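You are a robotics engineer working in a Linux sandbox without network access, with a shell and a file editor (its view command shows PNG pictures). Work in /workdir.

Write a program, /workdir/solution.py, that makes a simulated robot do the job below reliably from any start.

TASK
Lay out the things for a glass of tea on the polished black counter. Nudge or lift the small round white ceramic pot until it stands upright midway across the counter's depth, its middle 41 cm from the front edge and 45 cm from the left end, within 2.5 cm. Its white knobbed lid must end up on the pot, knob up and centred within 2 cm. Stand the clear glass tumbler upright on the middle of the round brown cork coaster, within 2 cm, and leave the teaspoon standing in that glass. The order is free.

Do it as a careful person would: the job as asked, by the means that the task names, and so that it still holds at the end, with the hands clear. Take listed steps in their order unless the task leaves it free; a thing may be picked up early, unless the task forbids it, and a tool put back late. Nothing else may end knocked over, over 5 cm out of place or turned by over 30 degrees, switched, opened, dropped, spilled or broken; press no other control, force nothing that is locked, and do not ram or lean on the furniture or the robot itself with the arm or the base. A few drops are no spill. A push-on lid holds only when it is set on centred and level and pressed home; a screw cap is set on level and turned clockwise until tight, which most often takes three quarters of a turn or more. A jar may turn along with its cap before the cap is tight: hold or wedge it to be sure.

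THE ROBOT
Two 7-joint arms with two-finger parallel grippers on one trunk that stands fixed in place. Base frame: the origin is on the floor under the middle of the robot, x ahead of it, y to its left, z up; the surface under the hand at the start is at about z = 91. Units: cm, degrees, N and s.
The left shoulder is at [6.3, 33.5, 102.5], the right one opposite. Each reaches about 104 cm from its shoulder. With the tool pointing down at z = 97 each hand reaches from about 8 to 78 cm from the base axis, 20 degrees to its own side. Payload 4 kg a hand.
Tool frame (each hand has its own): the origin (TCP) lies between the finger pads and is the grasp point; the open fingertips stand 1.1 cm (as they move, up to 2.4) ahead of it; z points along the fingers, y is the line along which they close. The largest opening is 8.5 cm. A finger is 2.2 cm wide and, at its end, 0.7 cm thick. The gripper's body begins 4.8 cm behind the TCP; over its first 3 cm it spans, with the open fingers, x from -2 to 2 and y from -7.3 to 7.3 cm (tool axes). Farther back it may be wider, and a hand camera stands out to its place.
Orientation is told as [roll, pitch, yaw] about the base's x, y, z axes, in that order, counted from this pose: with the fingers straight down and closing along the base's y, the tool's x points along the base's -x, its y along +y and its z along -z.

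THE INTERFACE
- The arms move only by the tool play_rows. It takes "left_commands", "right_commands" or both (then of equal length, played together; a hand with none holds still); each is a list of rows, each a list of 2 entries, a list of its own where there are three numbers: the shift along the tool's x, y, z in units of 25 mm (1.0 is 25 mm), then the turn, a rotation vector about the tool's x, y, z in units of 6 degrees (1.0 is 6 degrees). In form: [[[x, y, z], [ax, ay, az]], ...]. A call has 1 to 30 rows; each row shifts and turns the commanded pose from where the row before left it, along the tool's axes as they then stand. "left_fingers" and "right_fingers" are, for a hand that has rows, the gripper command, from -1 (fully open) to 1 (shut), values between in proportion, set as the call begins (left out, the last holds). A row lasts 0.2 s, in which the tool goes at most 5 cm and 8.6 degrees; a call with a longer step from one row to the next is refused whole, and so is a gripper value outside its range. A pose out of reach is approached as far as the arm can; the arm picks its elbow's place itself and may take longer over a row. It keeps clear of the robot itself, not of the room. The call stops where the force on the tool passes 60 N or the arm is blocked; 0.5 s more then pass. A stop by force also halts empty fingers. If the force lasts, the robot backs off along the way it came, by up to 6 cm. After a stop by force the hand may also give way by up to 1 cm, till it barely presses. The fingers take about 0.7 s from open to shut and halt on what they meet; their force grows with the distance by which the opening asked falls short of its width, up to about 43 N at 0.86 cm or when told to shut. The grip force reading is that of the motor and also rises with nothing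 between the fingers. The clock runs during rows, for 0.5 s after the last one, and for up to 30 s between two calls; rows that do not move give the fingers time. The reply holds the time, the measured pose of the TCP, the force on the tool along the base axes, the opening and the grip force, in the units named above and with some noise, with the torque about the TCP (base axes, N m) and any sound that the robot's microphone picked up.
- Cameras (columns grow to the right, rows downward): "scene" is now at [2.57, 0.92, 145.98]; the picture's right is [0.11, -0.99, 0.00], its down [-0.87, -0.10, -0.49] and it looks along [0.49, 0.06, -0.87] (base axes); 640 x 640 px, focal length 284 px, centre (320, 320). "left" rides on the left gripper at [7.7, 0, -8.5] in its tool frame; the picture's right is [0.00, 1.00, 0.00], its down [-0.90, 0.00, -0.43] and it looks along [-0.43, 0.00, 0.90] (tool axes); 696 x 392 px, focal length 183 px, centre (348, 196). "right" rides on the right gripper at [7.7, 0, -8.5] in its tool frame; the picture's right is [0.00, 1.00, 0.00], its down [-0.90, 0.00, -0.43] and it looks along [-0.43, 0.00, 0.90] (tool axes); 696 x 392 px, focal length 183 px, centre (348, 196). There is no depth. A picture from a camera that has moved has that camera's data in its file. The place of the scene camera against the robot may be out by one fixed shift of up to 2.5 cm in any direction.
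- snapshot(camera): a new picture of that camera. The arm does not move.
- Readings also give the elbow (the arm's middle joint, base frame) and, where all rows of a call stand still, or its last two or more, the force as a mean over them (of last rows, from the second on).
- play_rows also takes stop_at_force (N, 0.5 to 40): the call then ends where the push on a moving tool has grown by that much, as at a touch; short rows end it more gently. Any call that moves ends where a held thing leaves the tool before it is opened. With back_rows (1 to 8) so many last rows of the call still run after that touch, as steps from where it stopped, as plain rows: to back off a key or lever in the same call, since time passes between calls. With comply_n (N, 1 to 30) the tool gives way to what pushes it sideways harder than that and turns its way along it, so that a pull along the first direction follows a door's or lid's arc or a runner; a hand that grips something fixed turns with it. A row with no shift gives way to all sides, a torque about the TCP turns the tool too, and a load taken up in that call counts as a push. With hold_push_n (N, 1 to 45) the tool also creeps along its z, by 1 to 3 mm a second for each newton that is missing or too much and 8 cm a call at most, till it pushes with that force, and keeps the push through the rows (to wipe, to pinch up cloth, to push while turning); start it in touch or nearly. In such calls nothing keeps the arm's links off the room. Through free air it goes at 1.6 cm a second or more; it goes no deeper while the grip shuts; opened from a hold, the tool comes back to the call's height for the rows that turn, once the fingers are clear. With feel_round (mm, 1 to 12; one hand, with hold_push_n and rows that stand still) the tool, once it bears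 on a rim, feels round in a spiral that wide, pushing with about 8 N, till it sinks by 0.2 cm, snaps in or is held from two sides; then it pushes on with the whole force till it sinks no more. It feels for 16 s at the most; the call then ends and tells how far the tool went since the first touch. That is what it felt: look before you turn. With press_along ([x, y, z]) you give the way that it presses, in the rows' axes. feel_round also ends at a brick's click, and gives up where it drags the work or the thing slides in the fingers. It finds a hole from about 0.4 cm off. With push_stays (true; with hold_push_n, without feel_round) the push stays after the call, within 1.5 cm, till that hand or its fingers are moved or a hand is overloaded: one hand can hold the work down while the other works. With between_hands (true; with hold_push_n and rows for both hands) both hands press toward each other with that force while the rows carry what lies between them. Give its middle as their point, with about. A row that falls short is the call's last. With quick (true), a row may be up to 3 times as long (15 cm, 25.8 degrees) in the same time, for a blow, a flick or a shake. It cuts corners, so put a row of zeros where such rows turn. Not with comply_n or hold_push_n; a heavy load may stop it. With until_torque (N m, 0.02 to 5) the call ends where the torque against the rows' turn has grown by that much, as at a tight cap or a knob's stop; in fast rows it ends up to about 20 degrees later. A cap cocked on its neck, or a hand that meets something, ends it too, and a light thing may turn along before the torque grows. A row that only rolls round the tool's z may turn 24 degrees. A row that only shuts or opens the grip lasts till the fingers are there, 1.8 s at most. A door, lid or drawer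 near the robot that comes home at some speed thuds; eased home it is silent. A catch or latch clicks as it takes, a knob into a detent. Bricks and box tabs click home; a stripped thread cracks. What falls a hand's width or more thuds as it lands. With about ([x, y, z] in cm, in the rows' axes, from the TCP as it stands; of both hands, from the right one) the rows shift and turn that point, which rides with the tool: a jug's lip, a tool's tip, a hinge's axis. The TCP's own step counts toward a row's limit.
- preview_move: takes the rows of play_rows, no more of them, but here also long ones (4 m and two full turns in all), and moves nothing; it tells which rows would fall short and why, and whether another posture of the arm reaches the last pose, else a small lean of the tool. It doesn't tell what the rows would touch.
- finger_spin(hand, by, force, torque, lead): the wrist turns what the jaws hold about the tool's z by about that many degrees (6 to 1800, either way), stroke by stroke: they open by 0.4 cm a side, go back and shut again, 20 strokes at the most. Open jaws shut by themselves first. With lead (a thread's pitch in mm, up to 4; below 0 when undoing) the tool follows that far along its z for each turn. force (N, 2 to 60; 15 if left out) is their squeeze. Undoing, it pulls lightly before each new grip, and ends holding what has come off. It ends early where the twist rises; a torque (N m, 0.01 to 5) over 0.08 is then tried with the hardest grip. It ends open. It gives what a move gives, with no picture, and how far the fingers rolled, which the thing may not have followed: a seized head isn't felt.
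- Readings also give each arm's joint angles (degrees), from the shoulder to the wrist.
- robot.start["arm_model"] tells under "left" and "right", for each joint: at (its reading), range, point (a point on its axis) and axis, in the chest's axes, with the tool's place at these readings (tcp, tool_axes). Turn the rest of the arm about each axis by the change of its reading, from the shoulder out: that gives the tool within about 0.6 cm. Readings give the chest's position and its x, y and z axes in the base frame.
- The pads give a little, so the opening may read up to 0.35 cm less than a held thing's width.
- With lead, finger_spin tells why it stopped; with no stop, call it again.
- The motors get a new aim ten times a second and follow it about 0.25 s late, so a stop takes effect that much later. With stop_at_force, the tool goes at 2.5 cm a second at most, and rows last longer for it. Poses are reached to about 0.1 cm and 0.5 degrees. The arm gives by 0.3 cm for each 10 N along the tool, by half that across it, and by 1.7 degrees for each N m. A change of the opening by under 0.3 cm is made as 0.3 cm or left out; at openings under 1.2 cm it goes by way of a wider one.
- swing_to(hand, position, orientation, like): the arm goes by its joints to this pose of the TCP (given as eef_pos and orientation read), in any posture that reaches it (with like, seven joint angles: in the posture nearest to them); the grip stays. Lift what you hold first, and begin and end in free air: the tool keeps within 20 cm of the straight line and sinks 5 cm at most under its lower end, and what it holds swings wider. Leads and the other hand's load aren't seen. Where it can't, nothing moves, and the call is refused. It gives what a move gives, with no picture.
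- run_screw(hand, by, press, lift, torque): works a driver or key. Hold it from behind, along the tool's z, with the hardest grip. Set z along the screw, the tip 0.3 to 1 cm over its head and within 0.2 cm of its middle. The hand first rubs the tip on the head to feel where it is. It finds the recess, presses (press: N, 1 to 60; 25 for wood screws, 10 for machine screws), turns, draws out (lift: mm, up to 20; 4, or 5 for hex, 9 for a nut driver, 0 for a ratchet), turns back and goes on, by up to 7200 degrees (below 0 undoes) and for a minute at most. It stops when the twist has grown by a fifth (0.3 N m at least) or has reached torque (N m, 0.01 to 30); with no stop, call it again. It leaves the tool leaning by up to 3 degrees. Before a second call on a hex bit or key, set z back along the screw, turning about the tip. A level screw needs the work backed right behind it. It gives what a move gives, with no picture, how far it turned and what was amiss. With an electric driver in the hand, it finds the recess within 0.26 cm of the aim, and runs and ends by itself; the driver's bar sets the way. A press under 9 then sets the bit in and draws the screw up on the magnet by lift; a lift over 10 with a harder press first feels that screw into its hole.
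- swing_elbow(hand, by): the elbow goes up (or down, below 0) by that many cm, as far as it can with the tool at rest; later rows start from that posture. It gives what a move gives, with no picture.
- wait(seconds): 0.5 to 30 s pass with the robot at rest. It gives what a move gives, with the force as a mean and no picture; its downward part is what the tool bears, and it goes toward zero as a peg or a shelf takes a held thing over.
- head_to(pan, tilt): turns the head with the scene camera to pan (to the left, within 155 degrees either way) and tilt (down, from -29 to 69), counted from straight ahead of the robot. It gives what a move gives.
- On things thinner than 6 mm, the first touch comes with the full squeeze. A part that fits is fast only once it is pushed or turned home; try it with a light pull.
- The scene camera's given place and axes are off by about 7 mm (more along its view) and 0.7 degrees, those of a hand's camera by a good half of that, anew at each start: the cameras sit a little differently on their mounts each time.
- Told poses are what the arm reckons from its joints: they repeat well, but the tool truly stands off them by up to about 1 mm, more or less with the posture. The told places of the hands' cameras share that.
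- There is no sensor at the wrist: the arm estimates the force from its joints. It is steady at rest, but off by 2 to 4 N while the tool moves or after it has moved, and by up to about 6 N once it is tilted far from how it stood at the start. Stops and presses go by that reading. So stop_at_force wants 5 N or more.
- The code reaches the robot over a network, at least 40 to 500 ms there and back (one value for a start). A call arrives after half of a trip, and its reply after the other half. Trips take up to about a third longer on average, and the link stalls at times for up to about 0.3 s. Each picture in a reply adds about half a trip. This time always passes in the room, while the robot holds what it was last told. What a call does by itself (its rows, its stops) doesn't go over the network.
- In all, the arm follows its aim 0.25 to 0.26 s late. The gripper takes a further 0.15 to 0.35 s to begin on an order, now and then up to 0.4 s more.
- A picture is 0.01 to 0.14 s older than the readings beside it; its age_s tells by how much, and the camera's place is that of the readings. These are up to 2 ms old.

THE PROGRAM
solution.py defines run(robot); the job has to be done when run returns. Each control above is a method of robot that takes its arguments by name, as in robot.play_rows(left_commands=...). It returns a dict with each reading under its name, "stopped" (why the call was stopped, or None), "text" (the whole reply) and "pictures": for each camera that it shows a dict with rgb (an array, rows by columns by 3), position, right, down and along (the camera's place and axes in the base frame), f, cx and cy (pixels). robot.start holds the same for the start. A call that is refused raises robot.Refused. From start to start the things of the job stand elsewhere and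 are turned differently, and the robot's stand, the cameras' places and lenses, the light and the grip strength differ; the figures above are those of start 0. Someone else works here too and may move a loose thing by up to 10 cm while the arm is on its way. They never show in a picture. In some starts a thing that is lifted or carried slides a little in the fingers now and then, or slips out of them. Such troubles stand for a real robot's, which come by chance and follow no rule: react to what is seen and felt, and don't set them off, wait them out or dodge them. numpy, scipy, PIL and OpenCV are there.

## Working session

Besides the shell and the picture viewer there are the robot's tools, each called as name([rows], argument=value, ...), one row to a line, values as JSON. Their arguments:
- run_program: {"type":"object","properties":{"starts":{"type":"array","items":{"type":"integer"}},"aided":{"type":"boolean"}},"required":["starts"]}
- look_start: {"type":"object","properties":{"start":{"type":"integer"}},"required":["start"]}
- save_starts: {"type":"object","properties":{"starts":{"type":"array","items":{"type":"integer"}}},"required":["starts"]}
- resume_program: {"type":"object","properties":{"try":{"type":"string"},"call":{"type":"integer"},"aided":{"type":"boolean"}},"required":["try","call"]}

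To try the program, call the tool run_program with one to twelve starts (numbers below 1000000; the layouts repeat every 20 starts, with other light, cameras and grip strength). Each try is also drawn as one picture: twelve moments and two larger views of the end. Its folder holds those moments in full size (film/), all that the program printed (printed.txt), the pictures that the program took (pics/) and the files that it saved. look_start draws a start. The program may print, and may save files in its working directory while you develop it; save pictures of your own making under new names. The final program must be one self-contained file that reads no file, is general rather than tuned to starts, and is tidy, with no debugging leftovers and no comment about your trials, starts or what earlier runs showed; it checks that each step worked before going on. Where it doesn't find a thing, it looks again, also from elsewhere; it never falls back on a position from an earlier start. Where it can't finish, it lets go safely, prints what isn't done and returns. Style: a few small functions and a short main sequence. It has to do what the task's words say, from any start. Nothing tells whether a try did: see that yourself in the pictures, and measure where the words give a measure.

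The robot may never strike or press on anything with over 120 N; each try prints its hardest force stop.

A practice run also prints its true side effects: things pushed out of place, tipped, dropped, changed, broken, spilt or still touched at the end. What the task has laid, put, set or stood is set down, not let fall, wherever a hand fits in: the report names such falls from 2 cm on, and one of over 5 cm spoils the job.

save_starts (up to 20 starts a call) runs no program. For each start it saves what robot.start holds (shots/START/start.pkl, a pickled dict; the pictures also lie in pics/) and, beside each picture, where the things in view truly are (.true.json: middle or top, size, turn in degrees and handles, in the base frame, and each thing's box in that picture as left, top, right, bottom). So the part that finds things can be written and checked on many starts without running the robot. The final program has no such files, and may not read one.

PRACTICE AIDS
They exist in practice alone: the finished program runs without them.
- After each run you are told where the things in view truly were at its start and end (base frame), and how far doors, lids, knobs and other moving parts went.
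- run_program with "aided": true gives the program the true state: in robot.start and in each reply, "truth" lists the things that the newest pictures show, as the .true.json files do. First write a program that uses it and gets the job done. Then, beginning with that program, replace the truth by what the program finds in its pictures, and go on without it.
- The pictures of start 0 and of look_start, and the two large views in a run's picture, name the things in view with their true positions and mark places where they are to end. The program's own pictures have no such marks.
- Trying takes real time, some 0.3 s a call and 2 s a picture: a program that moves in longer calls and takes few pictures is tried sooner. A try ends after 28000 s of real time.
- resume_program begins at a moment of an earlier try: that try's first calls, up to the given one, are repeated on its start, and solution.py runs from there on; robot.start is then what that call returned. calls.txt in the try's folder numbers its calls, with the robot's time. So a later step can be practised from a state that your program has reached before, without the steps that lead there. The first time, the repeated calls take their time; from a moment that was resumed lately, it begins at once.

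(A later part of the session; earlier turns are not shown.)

run_program(starts=[23,32], aided=true)

```text
start 23: the program ran to its end; ended at 250 s after 131 calls; force stops 0; side effects: none; picture: runs/009_start23/film.png
truly, at the start (base frame, cm): sugar bowl middle [51.9, 3.4, 94.2], turned -142.0 degrees; granite counter top [67.0, -40.0, 91.0], turned -90.0 degrees; sugar bowl lid middle [39.8, 28.9, 92.8], turned 144.0 degrees; tumbler middle [34.2, 6.5, 95.6], turned -13.0 degrees; coaster middle [61.1, -18.6, 91.3], turned 76.0 degrees; teaspoon middle [50.3, 27.0, 91.8], turned 88.0 degrees; glass top [34.2, 6.5, 92.2], turned -13.0 degrees; grinder dial middle [75.2, -16.9, 98.2], turned to 0.0 degrees (shut 0.0, open 144.0)
truly, at the end (base frame, cm): sugar bowl middle [69.2, 9.6, 94.2], turned -113.0 degrees; granite counter top [67.0, -40.0, 91.0], turned -90.0 degrees; sugar bowl lid middle [69.1, 9.5, 98.6], turned 159.0 degrees; tumbler middle [61.0, -18.6, 96.2], turned -118.0 degrees; coaster middle [61.1, -18.6, 91.3], turned 76.0 degrees; teaspoon middle [61.7, -20.1, 98.7], turned 114.0 degrees; glass top [61.0, -18.6, 92.8], turned -118.0 degrees; mortar middle [64.0, 40.1, 95.5], turned -90.0 degrees; top drawer middle [52.2, 24.0, 77.9], slid to 0.0 (shut 0.0, open 47.5); pestle middle [66.0, 51.6, 92.9], turned -2.0 degrees; grinder dial middle [75.2, -16.9, 98.2], turned to 0.0 degrees (shut 0.0, open 144.0)
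truly, parts that move: grinder dial turns from 0 (shut) to 144 (open) degrees: 0 at the start, 0 to 0 on the way, 0 at the end; top drawer slides from 0 (shut) to 475 (open) mm: 0 at the start, 0 to 0 on the way, 0 at the end; kettle switch turns from 0 (shut) to 14 (open) degrees: 0 at the start, 0 to 0 on the way, 0 at the end; kettle lid turns from 0 (shut) to 82 (open) degrees: -0 at the start, -0 to -0 on the way, -0 at the end; second drawer slides from 0 (shut) to 475 (open) mm: 0 at the start, 0 to 0 on the way, 0 at the end; timer dial turns from 0 (shut) to 355 (open) degrees: 0 at the start, 0 to 0 on the way, 0 at the end; third drawer slides from 0 (shut) to 475 (open) mm: 0 at the start, 0 to 0 on the way, 0 at the end
Looking again: the glass is not seen where it should be
Looking again: the left hand did not get where it was sent
All is laid out.

start 32: the program ran to its end; ended at 498 s after 279 calls; force stops 0; side effects: none; picture: runs/009_start32/film.png
truly, at the start (base frame, cm): sugar bowl middle [56.5, 1.1, 94.2], turned -90.0 degrees; granite counter top [77.0, -40.0, 91.0], turned -90.0 degrees; sugar bowl lid middle [59.2, 17.5, 92.8], turned 152.0 degrees; tumbler middle [53.2, -23.6, 95.6], turned 15.0 degrees; coaster middle [69.1, -13.4, 91.3], turned -44.0 degrees; teaspoon middle [41.6, 43.6, 91.8], turned -90.0 degrees; glass top [53.2, -23.6, 92.2], turned 15.0 degrees; mortar middle [64.0, 36.0, 95.5], turned -90.0 degrees; top drawer middle [62.2, 24.0, 77.9], slid to 0.0 (shut 0.0, open 47.5); pestle middle [66.0, 47.5, 92.9], turned -2.0 degrees
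truly, at the end (base frame, cm): sugar bowl middle [79.3, 9.5, 94.2], turned -60.0 degrees; granite counter top [77.0, -40.0, 91.0], turned -90.0 degrees; sugar bowl lid middle [79.3, 9.5, 98.6], turned 123.0 degrees; tumbler middle [69.1, -13.4, 96.2], turned 30.0 degrees; coaster middle [69.1, -13.4, 91.3], turned -44.0 degrees; teaspoon middle [43.3, 2.0, 91.8], turned 53.0 degrees; glass top [69.1, -13.4, 92.8], turned 30.0 degrees; mortar middle [64.0, 36.0, 95.5], turned -90.0 degrees; pestle middle [66.0, 47.5, 92.9], turned -2.0 degrees
truly, parts that move: top drawer slides from 0 (shut) to 475 (open) mm: 0 at the start, 0 to 0 on the way, 0 at the end; grinder dial turns from 0 (shut) to 144 (open) degrees: 0 at the start, 0 to 0 on the way, 0 at the end; kettle switch turns from 0 (shut) to 14 (open) degrees: 0 at the start, 0 to 0 on the way, 0 at the end; kettle lid turns from 0 (shut) to 82 (open) degrees: -0 at the start, -0 to -0 on the way, -0 at the end; second drawer slides from 0 (shut) to 475 (open) mm: 0 at the start, 0 to 0 on the way, 0 at the end; timer dial turns from 0 (shut) to 355 (open) degrees: 0 at the start, 0 to 0 on the way, 0 at the end
Looking again: the lid is not seen where it should be
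Looking again: stopped in row 19 (left hand): the held thing left the tool; the commanded pose is now the measured one
Looking again: the pot was not found
Looking again: the pot was not found
Looking again: the pot was not found
Looking again: the pot was not found
Looking again: the pot was not found
Looking again: the pot was not found
Looking again: the pot was not found
Looking again: the pot was not found
Looking again: the pot was not found
Not done: lid, spoon
```

```bash
cd /workdir; cat > dev/show.sh <<'E'
#!/bin/sh
# show.sh dir : log without survey moves
grep -v 'survey>go\|>grip>' $1/out.txt | grep -v "survey>picture {}" | sed 's/bring>carry>//; s/>play//; s/>view>picture//; s/stopped in row/ST/; s/: the force on the tool changed.*//; s/  */ /g; s/run>//' | cut -c1-${2:-190}
E
chmod +x dev/show.sh; dev/show.sh runs/009_start23
```

```text
 pic 3 l survey>picture {' bowl': ([51.9, 3.4, 94.2], 0), 'l lid': ([39.8, 28.9, 92.8], 0), 'mbler': ([34.2, 6.5, 95.6], 0), 'aster': ([61.1, -18.6, 91.3], 0), 'spoon': ([50.3, 27.0, 91.8], 
 find coaster [([61.0, -18.47, 91.0, 0.0, 0.0], 2.11)] False
 find pot [([51.78, 3.49, 91.0, 0.0, 0.0], 2.72)] False
 find lid [([39.74, 28.94, 91.0, 0.0, 0.0], 2.06)] 2.4907806
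 find glass [([34.2, 6.55, 91.0, 0.0, 0.0], 1.38), ([60.02, -18.79, 91.6, 0.0, 0.0], 0.59)] False
 find spoon [([50.25, 27.22, 91.0, 88.0, 0.0], 1.78), ([35.92, 7.65, 97.65, 288.0, 0.0], 0.37)] False
 plan glass coaster 1.0 right (0, 0) [34.2 6.5 91. 60. 0. ] [ 61. -18.5 91.6 75. 0. ]
 way [[38.0, -31.0, 118.0, -0.0, -0.0], [34.0, -1.0, 113.0, 45.0, 0.0], [34.0, 7.0, 107.0, 60.0, 0.0], [34.0, 7.0, 104.0, 60.0, 0.0]] [12.8 28.6 4.2 16.3 17.7 13.3 60.5 37.4 7.8 2.4]
 [36] r pick>travel>go n=13 p=[34.2, 6.58, 104.34] q67=[80.0, 6.8] ely=-18.8 F=[0.7, 0.1, 1.7] o=8.52 
 pic 11 r pick {'mbler': ([38.7, 2.6, 95.6], 0)}
 confirm glass [38.61 2.68 91. 0. 0. ] [ 4.41 -3.86 0. 0. 0. ] 1.56
Looking again: the glass is not seen where it should be
 way [[34.0, 7.0, 114.0, 60.0, 0.0], [36.0, -52.0, 114.0, -8.0, 3.0], [32.0, -62.0, 118.0, -30.0, 0.0], [32.0, -62.0, 118.0, -30.0, 0.0]] [ 8.5 23.6 3.9 16.3 15.7 12.8 60.5 37.4 7.8 2.6]
 [43] r survey>park>travel>go n=22 p=[31.92, -62.05, 117.94] q67=[101.1, 33.2] ely=-34.89 F=[2.0, 0.3, -0.4] o=8.52 
 pic 12 l survey>picture {'mbler': ([40.0, 1.6, 95.6], 0)}
 find coaster [([61.0, -18.46, 91.0, 0.0, 0.0], 2.07)] False
 find pot [([51.79, 3.48, 91.0, 0.0, 0.0], 2.81)] False
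 find lid [([39.76, 28.92, 91.0, 0.0, 0.0], 1.89)] 2.56813
 find glass [([40.01, 1.58, 91.0, 0.0, 0.0], 2.26), ([60.49, -18.68, 91.6, 0.0, 0.0], 0.58)] False
 find spoon [([50.24, 27.23, 91.0, 88.0, 0.0], 1.82), ([41.0, 3.14, 97.65, 308.0, 0.0], 0.37)] False
 plan glass coaster 1.4 right (0, 0) [40. 1.6 91. 45. 0. ] [ 61. -18.5 91.6 300. 0. ]
 way [[40.0, 31.0, 118.0, -10.0, 0.0], [39.0, 32.0, 118.0, -7.0, 0.0], [38.0, 33.0, 118.0, 0.0, 0.0], [38.0, 33.0, 118.0, 0.0, 0.0]] [15.4 29.3 4.2 20.7 18.1 13.3 8.2 14.4 77.8 10. ]
 [77] l park>travel>go n=4 p=[37.97, 32.91, 117.9] q67=[102.0, 25.8] ely=20.2 F=[1.9, -0.9, 0.1] o=8.52 
 way [[40.0, -31.0, 118.0, 10.0, 0.0], [41.0, -7.0, 112.0, 44.0, 2.0], [40.0, 2.0, 107.0, 45.0, 0.0], [40.0, 2.0, 104.0, 45.0, 0.0]] [12.6 29.9 4.2 16.2 17.9 13. 62.4 43. 13.4 2.5]
 [82] r pick>travel>go n=12 p=[39.95, 1.62, 104.27] q67=[80.6, 8.4] ely=-17.59 F=[1.2, 0.2, 0.4] o=8.52 
 pic 20 r pick {}
 confirm glass [40.01 1.61 91. 0. 0. ] [0. 0.03 0. 0. 0. ] 2.33
 fine [39.99 1.64 91. 0. 0. ]
 [82] r pick>go n=1 p=[39.95, 1.63, 102.72] q67=[78.2, 8.3] ely=-17.2 F=[0.6, 0.9, 0.4] o=8.52 
 [86] r pick>feel n=12 p=[39.94, 1.64, 99.18] q67=[72.4, 8.8] ely=-16.39 F=[-0.1, 0.3, 0.5] o=8.52 
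 [86] r pick>go n=1 p=[39.95, 1.65, 99.2] q67=[72.1, 9.2] ely=-16.6 F=[0.2, 0.4, 0.7] o=8.52 
 [90] r place>go n=4 p=[40.01, 1.6, 102.32] q67=[77.4, 8.5] ely=-17.27 F=[1.8, -0.2, -4.2] o=7.88 
 way [[40.0, 2.0, 102.0, 45.0, 0.0], [48.0, -10.0, 102.0, -16.0, 2.0], [61.0, -18.0, 103.0, -60.0, 0.0], [61.0, -18.0, 103.0, -60.0, 0.0]] [ 8.2 29.2 7.3 14.7 9.3 12.9 62.1 43. 13.3 2.4]
 [94] r place>travel>go n=19 p=[60.95, -18.57, 102.84] q67=[90.1, -57.0] ely=-17.31 F=[0.9, 0.6, -2.2] o=7.88 
 pic 21 r place {'mbler': ([61.0, -18.7, 99.2], 0)}
 confirm coaster [ 61.05 -18.49 91. 0. 0. ] [ 0.04 -0.03 0. 0. 0. ] 1.15
 fine [ 61.04 -18.46 91. 0. 0. ]
 [95] r place>go n=1 p=[61.03, -18.43, 102.85] q67=[91.2, -57.1] ely=-17.41 F=[1.5, -0.1, -2.5] o=7.88 
 [96] r place>go n=2 p=[61.04, -18.48, 101.77] q67=[89.5, -56.7] ely=-17.18 F=[1.7, 0.3, -2.4] o=7.88 
 [99] r place>feel n=9 p=[61.03, -18.45, 99.89] q67=[85.6, -56.2] ely=-16.81 F=[1.1, -0.5, -2.0] o=7.88 ST 9 (right hand)
 short 0.09
 [102] r let_go>back_off>go n=5 p=[61.03, -18.49, 106.87] q67=[96.8, -59.1] ely=-18.4 F=[2.6, 1.0, -0.8] o=8.52 
 pic 22 r view>picture {'mbler': ([61.0, -18.6, 96.2], 0)}
 confirm glass [ 61.12 -18.36 91.6 300. 0. ] [0.08 0.1 0. 0. 0. ] 1.94
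 fine [ 61.13 -18.4 91.6 300. 0. ]
 plan pot spot 0.6 left (0, 10) [ 51.8 3.5 91. 315. 0. ] [ 69.1 9.7 91. 345. 0. ]
 way [[61.0, -18.0, 112.0, -60.0, 0.0], [38.0, -54.0, 115.0, -20.0, -2.0], [32.0, -62.0, 118.0, -30.0, 0.0], [32.0, -62.0, 118.0, -30.0, 0.0]] [ 3.1 31.3 2.5 19.5 9.3 13.1 68.1 66.5 36.8 3.5
 [106] r park>travel>go n=17 p=[32.23, -62.03, 118.18] q67=[101.8, 30.6] ely=-35.7 F=[2.3, 0.7, -0.3] o=8.52 
 way [[38.0, 33.0, 118.0, -0.0, 0.0], [48.0, 11.0, 112.0, -33.0, 8.0], [52.0, 4.0, 104.0, -45.0, 10.0], [52.0, 4.0, 103.0, -45.0, 10.0]] [14.1 29. 4.3 13.1 17.1 11.7 8.2 14.5 48.7 3. ]
 [111] l pick>travel>go n=12 p=[51.65, 3.52, 102.72] q67=[80.6, 44.8] ely=8.3 F=[-0.1, -0.1, -0.9] o=8.52 
 pic 23 l pick {}
 confirm pot [51.87 3.37 91. 0. 0. ] [ 0.08 -0.11 0. 0. 0. ] 2.79
 fine [51.88 3.39 91. 0. 0. ]
 [112] l pick>go n=1 p=[51.88, 3.53, 101.15] q67=[77.7, 45.9] ely=8.09 F=[-2.3, 0.3, 1.2] o=8.52 
 [115] l pick>feel n=12 p=[51.76, 3.37, 97.76] q67=[74.4, 47.8] ely=6.81 F=[0.1, 2.0, 1.5] o=8.52 
 [116] l pick>go n=1 p=[51.84, 3.46, 97.74] q67=[73.9, 48.3] ely=7.02 F=[0.8, -1.0, 1.7] o=8.52 
 [119] l place>go n=4 p=[51.87, 3.48, 100.7] q67=[77.0, 45.9] ely=7.91 F=[-1.3, 1.2, -4.6] o=7.72 
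 way [[52.0, 3.0, 101.0, -45.0, 10.0], [60.0, 6.0, 101.0, -31.0, 10.0], [69.0, 10.0, 101.0, -15.0, 10.0], [69.0, 10.0, 101.0, -15.0, 10.0]] [ 4.9 29.9 8.9 12.1 17.1 11.6 18.3 37.1 48.7 3. ]
 [123] l place>travel>go n=12 p=[69.0, 9.58, 100.6] q67=[90.1, 16.4] ely=10.7 F=[-1.1, 1.3, -1.2] o=7.72 
 [123] l place>go n=1 p=[69.07, 9.69, 100.73] q67=[91.2, 15.5] ely=11.01 F=[0.4, -0.5, -2.5] o=7.72 
 [124] l place>go n=2 p=[69.07, 9.7, 99.66] q67=[89.5, 17.1] ely=10.09 F=[-0.9, 1.3, -0.9] o=7.72 
 [127] l place>feel n=9 p=[69.1, 9.68, 97.77] q67=[86.5, 18.5] ely=9.59 F=[0.1, 1.5, -0.9] o=7.72 ST 9 (left hand)
 short 0.08
 [130] l let_go>back_off>go n=5 p=[67.86, 9.99, 104.64] q67=[94.0, 14.7] ely=11.8 F=[-0.7, 2.1, -0.4] o=8.52 
 pic 24 l view>picture {' bowl': ([69.2, 9.6, 94.2], 0)}
 confirm pot [ 69.12 9.57 91. 345. 0. ] [-0.02 -0.08 0. 0. 0. ] 2.89
 fine [ 69.13 9.58 91. 345. 0. ]
 plan lid pot 3.7 left (0, 10) [ 39.8 28.9 91. 330. 0. ] [ 69.1 9.6 96.8 345. 0. ]
 way [[68.0, 10.0, 105.0, -15.0, 10.0], [50.0, 22.0, 116.0, -25.0, 10.0], [39.0, 29.0, 105.0, -30.0, 10.0], [39.0, 29.0, 101.0, -30.0, 10.0]] [ 4. 13.5 7.4 10.2 15.1 11.7 8.1 16.4 57.1 3.7]
 [136] l pick>travel>go n=13 p=[39.53, 29.15, 100.54] q67=[60.1, 51.4] ely=24.2 F=[-1.1, 1.1, 0.9] o=4.0 
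 pic 25 l pick {}
 confirm lid [39.8 28.88 91. 0. 0. ] [ 0.04 -0.04 0. 0. 0. ] 1.72
 fine [39.8 28.88 91. 0. 0. ]
 [137] l pick>go n=1 p=[39.66, 29.07, 99.09] q67=[57.2, 50.8] ely=24.21 F=[0.2, 1.1, 0.1] o=4.0 
 [140] l pick>feel n=12 p=[39.48, 28.98, 95.66] q67=[51.3, 55.2] ely=23.4 F=[-0.4, -0.5, 0.7] o=4.0 
 [141] l pick>go n=1 p=[39.54, 29.11, 95.66] q67=[51.3, 55.5] ely=23.4 F=[-1.0, -0.9, -0.6] o=4.0 
 [144] l place>go n=4 p=[39.6, 29.07, 98.68] q67=[55.6, 49.7] ely=25.11 F=[0.1, 1.4, -2.1] o=1.96 
 way [[40.0, 29.0, 99.0, -30.0, 10.0], [53.0, 18.0, 102.0, -25.0, 13.0], [61.0, 12.0, 104.0, -15.0, 10.0], [61.0, 12.0, 104.0, -15.0, 10.0]] [10.3 12.2 10.2 9.2 15. 11.2 8.2 16.4 58.8 1.9]
 [148] l place>travel>go n=17 p=[61.07, 11.69, 104.42] q67=[84.9, 20.6] ely=10.59 F=[-0.7, 0.3, -1.4] o=1.96 
 pic 26 l place {'l lid': ([61.3, 11.6, 101.5], 0)}
 confirm pot [ 69.1 9.62 91. 345. 0. ] [-0.04 0.04 0. 0. 0. ] 2.64
 fine [ 69.09 9.62 91. 345. 0. ]
 [150] l place>go n=4 p=[68.77, 9.69, 104.37] q67=[94.2, 12.6] ely=12.79 F=[-0.1, 0.9, -0.1] o=1.96 
 [151] l place>go n=1 p=[68.76, 9.78, 103.49] q67=[92.7, 13.4] ely=12.4 F=[0.5, -1.1, -0.1] o=1.96 
 [153] l place>feel n=9 p=[68.83, 9.67, 101.51] q67=[89.8, 14.2] ely=11.8 F=[0.2, 1.6, 0.2] o=1.96 ST 9 (left hand)
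 short 0.09
 [157] l let_go>back_off>go n=5 p=[67.58, 10.02, 108.45] q67=[98.9, 9.7] ely=14.3 F=[1.4, 0.8, -0.5] o=4.0 
 pic 27 l view>picture {'l lid': ([69.1, 9.5, 98.6], 0)}
 confirm lid [ 69.11 9.57 96.8 345. 0. ] [ 0.02 -0.05 0. 0. 0. ] 1.65
 fine [ 69.09 9.58 96.8 345. 0. ]
 plan spoon glass 5.6 left (180, 25) [50.2 27.2 91. 88. 0. ] [ 61.8 -19.6 99.8 120. -75. ]
 way [[68.0, 10.0, 109.0, -15.0, 10.0], [58.0, 17.0, 109.0, -52.0, -6.0], [50.0, 23.0, 99.0, -92.0, -25.0], [50.0, 23.0, 98.0, -92.0, -25.0]] [ 2.4 27.7 3.1 15.8 11.6 9.2 17. 30. 57.1 3.5]
 [163] l pick>travel>go n=14 p=[50.11, 23.31, 98.3] q67=[74.9, 87.7] ely=9.51 F=[0.8, 0.1, 0.0] o=3.0 
 pic 28 l pick {}
 confirm spoon [50.33 27.3 91. 88. 0. ] [0.1 0.07 0. 0. 0. ] 1.63
 fine [50.33 27.25 91. 87. 0. ]
 [164] l pick>go n=1 p=[50.17, 23.24, 96.68] q67=[72.0, 87.9] ely=9.18 F=[0.3, 0.3, 2.3] o=3.0 
 [167] l pick>feel n=12 p=[50.19, 23.22, 93.61] q67=[67.8, 88.1] ely=8.09 F=[-0.6, 0.2, 7.6] o=3.0 
 [167] l pick>go n=1 p=[50.19, 23.22, 93.61] q67=[67.8, 88.1] ely=8.09 F=[-0.1, 0.1, 5.3] o=3.0 
 [171] l place>go n=4 p=[50.21, 23.21, 96.45] q67=[71.6, 87.8] ely=9.2 F=[0.1, -0.4, -1.4] o=0.88 
 way [[50.0, 23.0, 97.0, -93.0, -25.0], [48.0, 7.0, 98.0, -80.0, -20.0], [55.0, -8.0, 115.0, -60.0, 50.0], [55.0, -8.0, 115.0, -60.0, 50.0]] [11.1 26.4 6.2 5.3 11.7 5. 14.3 20.2 43.2 3.2]
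 [177] l place>travel>go n=24 p=[55.08, -8.38, 114.51] q67=[50.9, 71.4] ely=18.69 F=[-1.9, 2.3, 0.7] o=0.88 
 pic 29 l place {'spoon': ([55.5, -9.1, 110.3], 75)}
 confirm glass [ 61.22 -18.58 91.6 300. 0. ] [ 0.09 -0.18 0. 0. 0. ] 1.48
 fine [ 61.24 -18.56 91.6 300. 0. ]
 [179] l place>go n=7 p=[61.44, -18.76, 114.68] q67=[56.5, 57.9] ely=10.6 F=[-2.2, 3.1, -0.5] o=0.88 
 [180] l place>go n=1 p=[61.38, -18.79, 113.75] q67=[55.1, 59.0] ely=10.5 F=[0.3, 2.8, 0.7] o=0.88 
 [186] l place>feel n=30 p=[61.35, -18.77, 104.8] q67=[45.6, 74.1] ely=9.41 F=[-0.5, 2.4, 1.8] o=0.88 
 [188] l place>feel n=4 p=[61.34, -18.75, 104.13] q67=[44.7, 76.0] ely=9.41 F=[-1.8, 1.4, 6.6] o=0.88 
 short -0.07
 [192] l let_go>back_off>go n=5 p=[58.53, -14.07, 108.04] q67=[46.3, 75.8] ely=13.5 F=[-0.5, 2.3, -0.8] o=3.04 
 way [[59.0, -14.0, 112.0, -60.0, 50.0], [42.0, 22.0, 114.0, -12.0, 15.0], [38.0, 33.0, 118.0, 0.0, 0.0], [38.0, 33.0, 118.0, 0.0, 0.0]] [16.1 24.3 4.2 3.3 11.4 5. 7.6 14.4 37.4 2.8]
 [196] l survey>park>travel>go n=17 p=[38.11, 33.1, 118.06] q67=[98.2, 4.5] ely=31.38 F=[2.7, -0.1, -0.4] o=3.04 
 pic 30 l survey>picture {'spoon': ([61.7, -20.1, 98.7], 53)}
Looking again: the left hand did not get where it was sent
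 way [[51.0, 12.0, 118.0, -142.0, -0.0], [48.0, 17.0, 118.0, -109.0, 0.0], [38.0, 33.0, 118.0, 0.0, 0.0], [38.0, 33.0, 118.0, 0.0, 0.0]] [ 4.9 29.3 2. 20.8 4.2 13.3 8.2 14.4 56.5 10.1]
 [217] l survey>park>travel>go n=22 p=[38.06, 33.05, 118.04] q67=[98.2, 4.4] ely=31.4 F=[2.3, 0.0, -0.6] o=8.48 
 way [[46.0, -32.0, 118.0, 110.0, 0.0], [38.0, -51.0, 118.0, 23.0, 1.0], [32.0, -62.0, 118.0, -30.0, 0.0], [32.0, -62.0, 118.0, -30.0, 0.0]] [11.8 31.7 3.8 20.7 5.3 13.1 74.8 75.9 46.3 17. ]
 [223] r survey>park>travel>go n=22 p=[32.14, -62.01, 118.06] q67=[100.8, 30.3] ely=-35.6 F=[1.8, 1.0, 0.1] o=8.52 
 find coaster [([60.94, -18.43, 91.0, 0.0, 0.0], 1.86)] False
 find pot [([69.3, 9.75, 91.0, 0.0, 0.0], 1.04)] False
 find lid [([63.39, 39.17, 91.0, 0.0, 0.0], 0.65), ([69.08, 9.67, 96.8, 0.0, 0.0], 1.59)] -0.6585554
 find glass [([61.58, -18.59, 91.0, 0.0, 0.0], 1.2), ([61.13, -18.44, 91.6, 0.0, 0.0], 1.74)] False
 find spoon [([81.26, -55.51, 91.0, 96.0, 0.0], 0.89), ([61.11, -18.42, 98.25, 112.0, 0.0], 1.35)] False
All is laid out.
```

```bash
cd /workdir; dev/show.sh runs/009_start32 170 | grep -v '^ fine\|pick>go\|^ way.*118.0, 0.0, 0.0\]\]' | sed -n '24,36p;48,90p' | grep -v "find \(coaster\|glass\)"
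```

```text
 confirm glass [ 69.07 -13.3 91.6 15. 0. ] [0.04 0.06 0. 0. 0. ] 1.99
 plan pot spot 1.8 left (0, 30) [ 56.4 1.1 91. 300. 0. ] [ 79.2 9.4 91. 330. 0. ]
 way [[68.0, -14.0, 107.0, 15.0, 10.0], [61.0, -24.0, 112.0, 4.0, 8.0], [32.0, -62.0, 118.0, -30.0, 0.0], [32.0, -62.0, 118.0, -30.0, 0.0]] [ 4.1 31.1 3.9 17.8 16.5 11.7 
 [58] r park>travel>go n=18 p=[31.84, -61.98, 117.94] q67=[99.3, 17.0] ely=-39.8 F=[0.2, 1.0, 0.9] o=8.51 
 way [[38.0, 31.0, 118.0, -0.0, -0.0], [53.0, 9.0, 113.0, -35.0, 16.0], [56.0, 1.0, 103.0, -60.0, 30.0], [56.0, 1.0, 103.0, -60.0, 30.0]] [13.4 26.5 4.2 7.8 12.6 8.3 7.9 
 [63] l pick>travel>go n=13 p=[56.28, 1.26, 102.62] q67=[44.1, 31.6] ely=33.2 F=[0.4, 0.0, 0.4] o=8.51 
 pic 14 l pick {}
 confirm pot [56.33 0.97 91. 0. 0. ] [-0.04 -0.09 0. 0. 0. ] 3.05
 [67] l pick>feel n=12 p=[56.21, 1.22, 97.65] q67=[35.3, 32.0] ely=33.0 F=[0.5, 0.2, 1.2] o=8.51 
 [71] l place>go n=4 p=[56.15, 1.21, 100.63] q67=[40.3, 31.6] ely=33.11 F=[-0.1, 0.9, -1.9] o=7.81 
 way [[56.0, 1.0, 101.0, -60.0, 30.0], [65.0, 4.0, 101.0, -46.0, 30.0], [79.0, 10.0, 101.0, -30.0, 30.0], [79.0, 10.0, 101.0, -30.0, 30.0]] [ 6.6 25.5 15.4 6.9 12.4 8.3 1
 [75] l place>travel>go n=15 p=[79.08, 9.36, 100.62] q67=[54.0, 12.2] ely=28.7 F=[0.1, 1.0, -0.9] o=7.81 
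 [76] l place>go n=1 p=[79.0, 9.46, 100.61] q67=[53.7, 11.6] ely=28.7 F=[0.6, 0.7, -1.4] o=7.81 
Looking again: the lid is not seen where it should be
 [90] l survey>park>travel>go n=11 p=[38.1, 33.11, 117.98] q67=[97.9, 0.5] ely=33.69 F=[-0.2, 0.3, 0.7] o=4.0 
 find pot [([79.22, 9.56, 91.0, 0.0, 0.0], 1.71)] False
 find lid [([53.04, 15.74, 91.0, 0.0, 0.0], 2.24)] 1.3443086
 find spoon [([41.53, 43.47, 91.0, 272.0, 0.0], 1.45), ([70.87, -13.36, 98.25, 328.0, 0.0], 0.4)] False
 plan lid pot 4.7 left (0, 30) [53. 15.7 91. 0. 0. ] [ 79.2 9.6 96.8 330. 0. ]
 way [[40.0, -31.0, 118.0, 10.0, 0.0], [35.0, -49.0, 118.0, -13.0, 0.0], [32.0, -62.0, 118.0, -30.0, 0.0], [32.0, -62.0, 118.0, -30.0, 0.0]] [12.7 29.3 3.9 20.7 16.5 13.3
 [126] r park>travel>go n=11 p=[31.85, -62.04, 118.07] q67=[99.7, 18.5] ely=-39.22 F=[-0.4, 0.0, 0.5] o=8.51 
 way [[40.0, 31.0, 118.0, -10.0, 0.0], [45.0, 24.0, 113.0, -6.0, 14.0], [52.0, 16.0, 102.0, 0.0, 30.0], [52.0, 16.0, 100.0, 0.0, 30.0]] [15.5 16. 4.2 4.9 12.6 8.3 8.1 16.
 [131] l pick>travel>go n=9 p=[52.11, 15.71, 100.33] q67=[35.0, -48.1] ely=29.72 F=[-1.0, 0.9, 0.1] o=4.03 
 pic 25 l pick {}
 confirm lid [53.06 15.68 91. 0. 0. ] [ 0.01 -0.06 0. 0. 0. ] 1.32
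 [135] l pick>feel n=12 p=[52.23, 15.7, 95.35] q67=[25.5, -58.0] ely=27.69 F=[0.7, 0.7, 0.0] o=4.03 
 [139] l place>go n=4 p=[52.15, 15.69, 98.45] q67=[31.4, -51.5] ely=29.1 F=[-0.5, 1.1, -1.1] o=1.99 
 way [[52.0, 16.0, 98.0, 0.0, 30.0], [61.0, 17.0, 98.0, -13.0, 30.0], [72.0, 14.0, 104.0, -30.0, 30.0], [72.0, 14.0, 104.0, -30.0, 30.0]] [12.7 15. 16.6 3.1 12.2 8.3 12.6
 [143] l place>travel>go n=14 p=[71.5, 14.01, 104.08] q67=[48.9, 8.9] ely=34.2 F=[-0.5, 2.1, 0.0] o=1.99 
 pic 26 l place {'l lid': ([72.4, 13.7, 101.5], 0)}
 confirm pot [79.13 9.39 91. 0. 0. ] [-0.09 -0.17 0. 0. 0. ] 2.42
 [145] l place>go n=5 p=[78.39, 9.71, 104.28] q67=[58.8, 8.2] ely=30.31 F=[0.4, 1.4, -0.9] o=1.99 
 [146] l place>go n=2 p=[78.44, 9.92, 103.23] q67=[57.1, 8.3] ely=30.48 F=[-0.6, 1.2, -0.2] o=1.99 
 [148] l place>feel n=9 p=[78.45, 9.82, 101.15] q67=[53.6, 8.1] ely=30.61 F=[-0.1, 1.4, 1.7] o=1.99 ST 9 (left hand)
 short -0.07
 [152] l let_go>back_off>go n=5 p=[75.44, 11.57, 107.16] q67=[59.2, 9.4] ely=32.02 F=[-0.1, 0.6, 0.0] o=3.95 
 pic 27 l view>picture {'l lid': ([79.3, 9.5, 98.6], 0)}
 confirm lid [ 79.16 9.37 96.8 330. 0. ] [-0.01 -0.02 0. 0. 0. ] 1.76
 plan spoon glass 30.6 left (0, 0) [ 41.5 43.5 91. 272. 0. ] [ 69.1 -14.7 99.8 90. -75. ]
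 way [[75.0, 12.0, 109.0, -30.0, 30.0], [50.0, 33.0, 114.0, -95.0, -9.0], [41.0, 47.0, 99.0, -88.0, 0.0], [41.0, 47.0, 98.0, -88.0, 0.0]] [ 5.9 19.2 4.8 11. 5.2 8.3 4.6 1
 [159] l pick>travel>go n=19 p=[41.18, 46.58, 98.45] q67=[64.4, 99.2] ely=41.61 F=[-0.4, 0.1, 0.4] o=2.97 
 pic 28 l pick {}
 confirm spoon [ 41.5 43.43 91. 269. 0. ] [-0.03 -0.04 0. -3. 0. ] 1.36
 [163] l pick>feel n=12 p=[41.63, 46.58, 93.49] q67=[55.9, 98.6] ely=43.6 F=[-0.9, -0.3, 0.7] o=2.97 
 [167] l place>go n=4 p=[41.59, 46.54, 96.59] q67=[61.3, 100.3] ely=42.47 F=[-1.1, 0.9, -0.2] o=0.84 
 way [[42.0, 47.0, 97.0, -90.0, 0.0], [29.0, 29.0, 97.0, -1.0, -4.0], [69.0, -13.0, 114.0, 90.0, -75.0], [69.0, -13.0, 114.0, 90.0, -75.0]] [ 4.5 8.8 2.9 10.8 4.9 0.8 4.2
 [174] l place>travel>go n=30 p=[50.81, 5.69, 106.1] q67=[98.0, -71.5] ely=34.11 F=[0.0, 0.1, 1.0] o=0.84 
 [178] l place>travel>go n=15 p=[68.79, -13.32, 114.07] q67=[61.7, -90.3] ely=31.7 F=[1.8, 0.5, 1.5] o=0.84 
 pic 29 l place {'spoon': ([69.0, -14.3, 110.8], 76)}
 confirm glass [ 65.3 -20.28 91.6 0. 0. ] [-3.84 -6.96 0. 0. 0. ] 0.63
 [179] l give_up_load>go n=3 p=[68.76, -13.35, 116.08] q67=[63.6, -93.6] ely=31.07 F=[1.5, 0.5, 1.6] o=0.84 
 way [[69.0, -13.0, 116.0, 90.0, -75.0], [38.0, 13.0, 101.0, 44.0, -28.0], [42.0, 47.0, 99.0, -90.0, 0.0], [42.0, 47.0, 97.0, -90.0, 0.0]] [ 4.7 18.3 5.9 11.3 4.9 0.8 4.2
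 [183] l give_up_load>travel>go n=30 p=[44.04, 8.06, 103.95] q67=[82.4, -70.1] ely=36.41 F=[0.4, 0.0, 1.4] o=0.0 ST 19 (left hand): the held thing left the tool; the comm
 [185] l give_up_load>back_off>go n=3 p=[45.49, 10.0, 107.08] q67=[89.3, -70.8] ely=36.79 F=[0.0, -1.1, 0.8] o=0.0 
```

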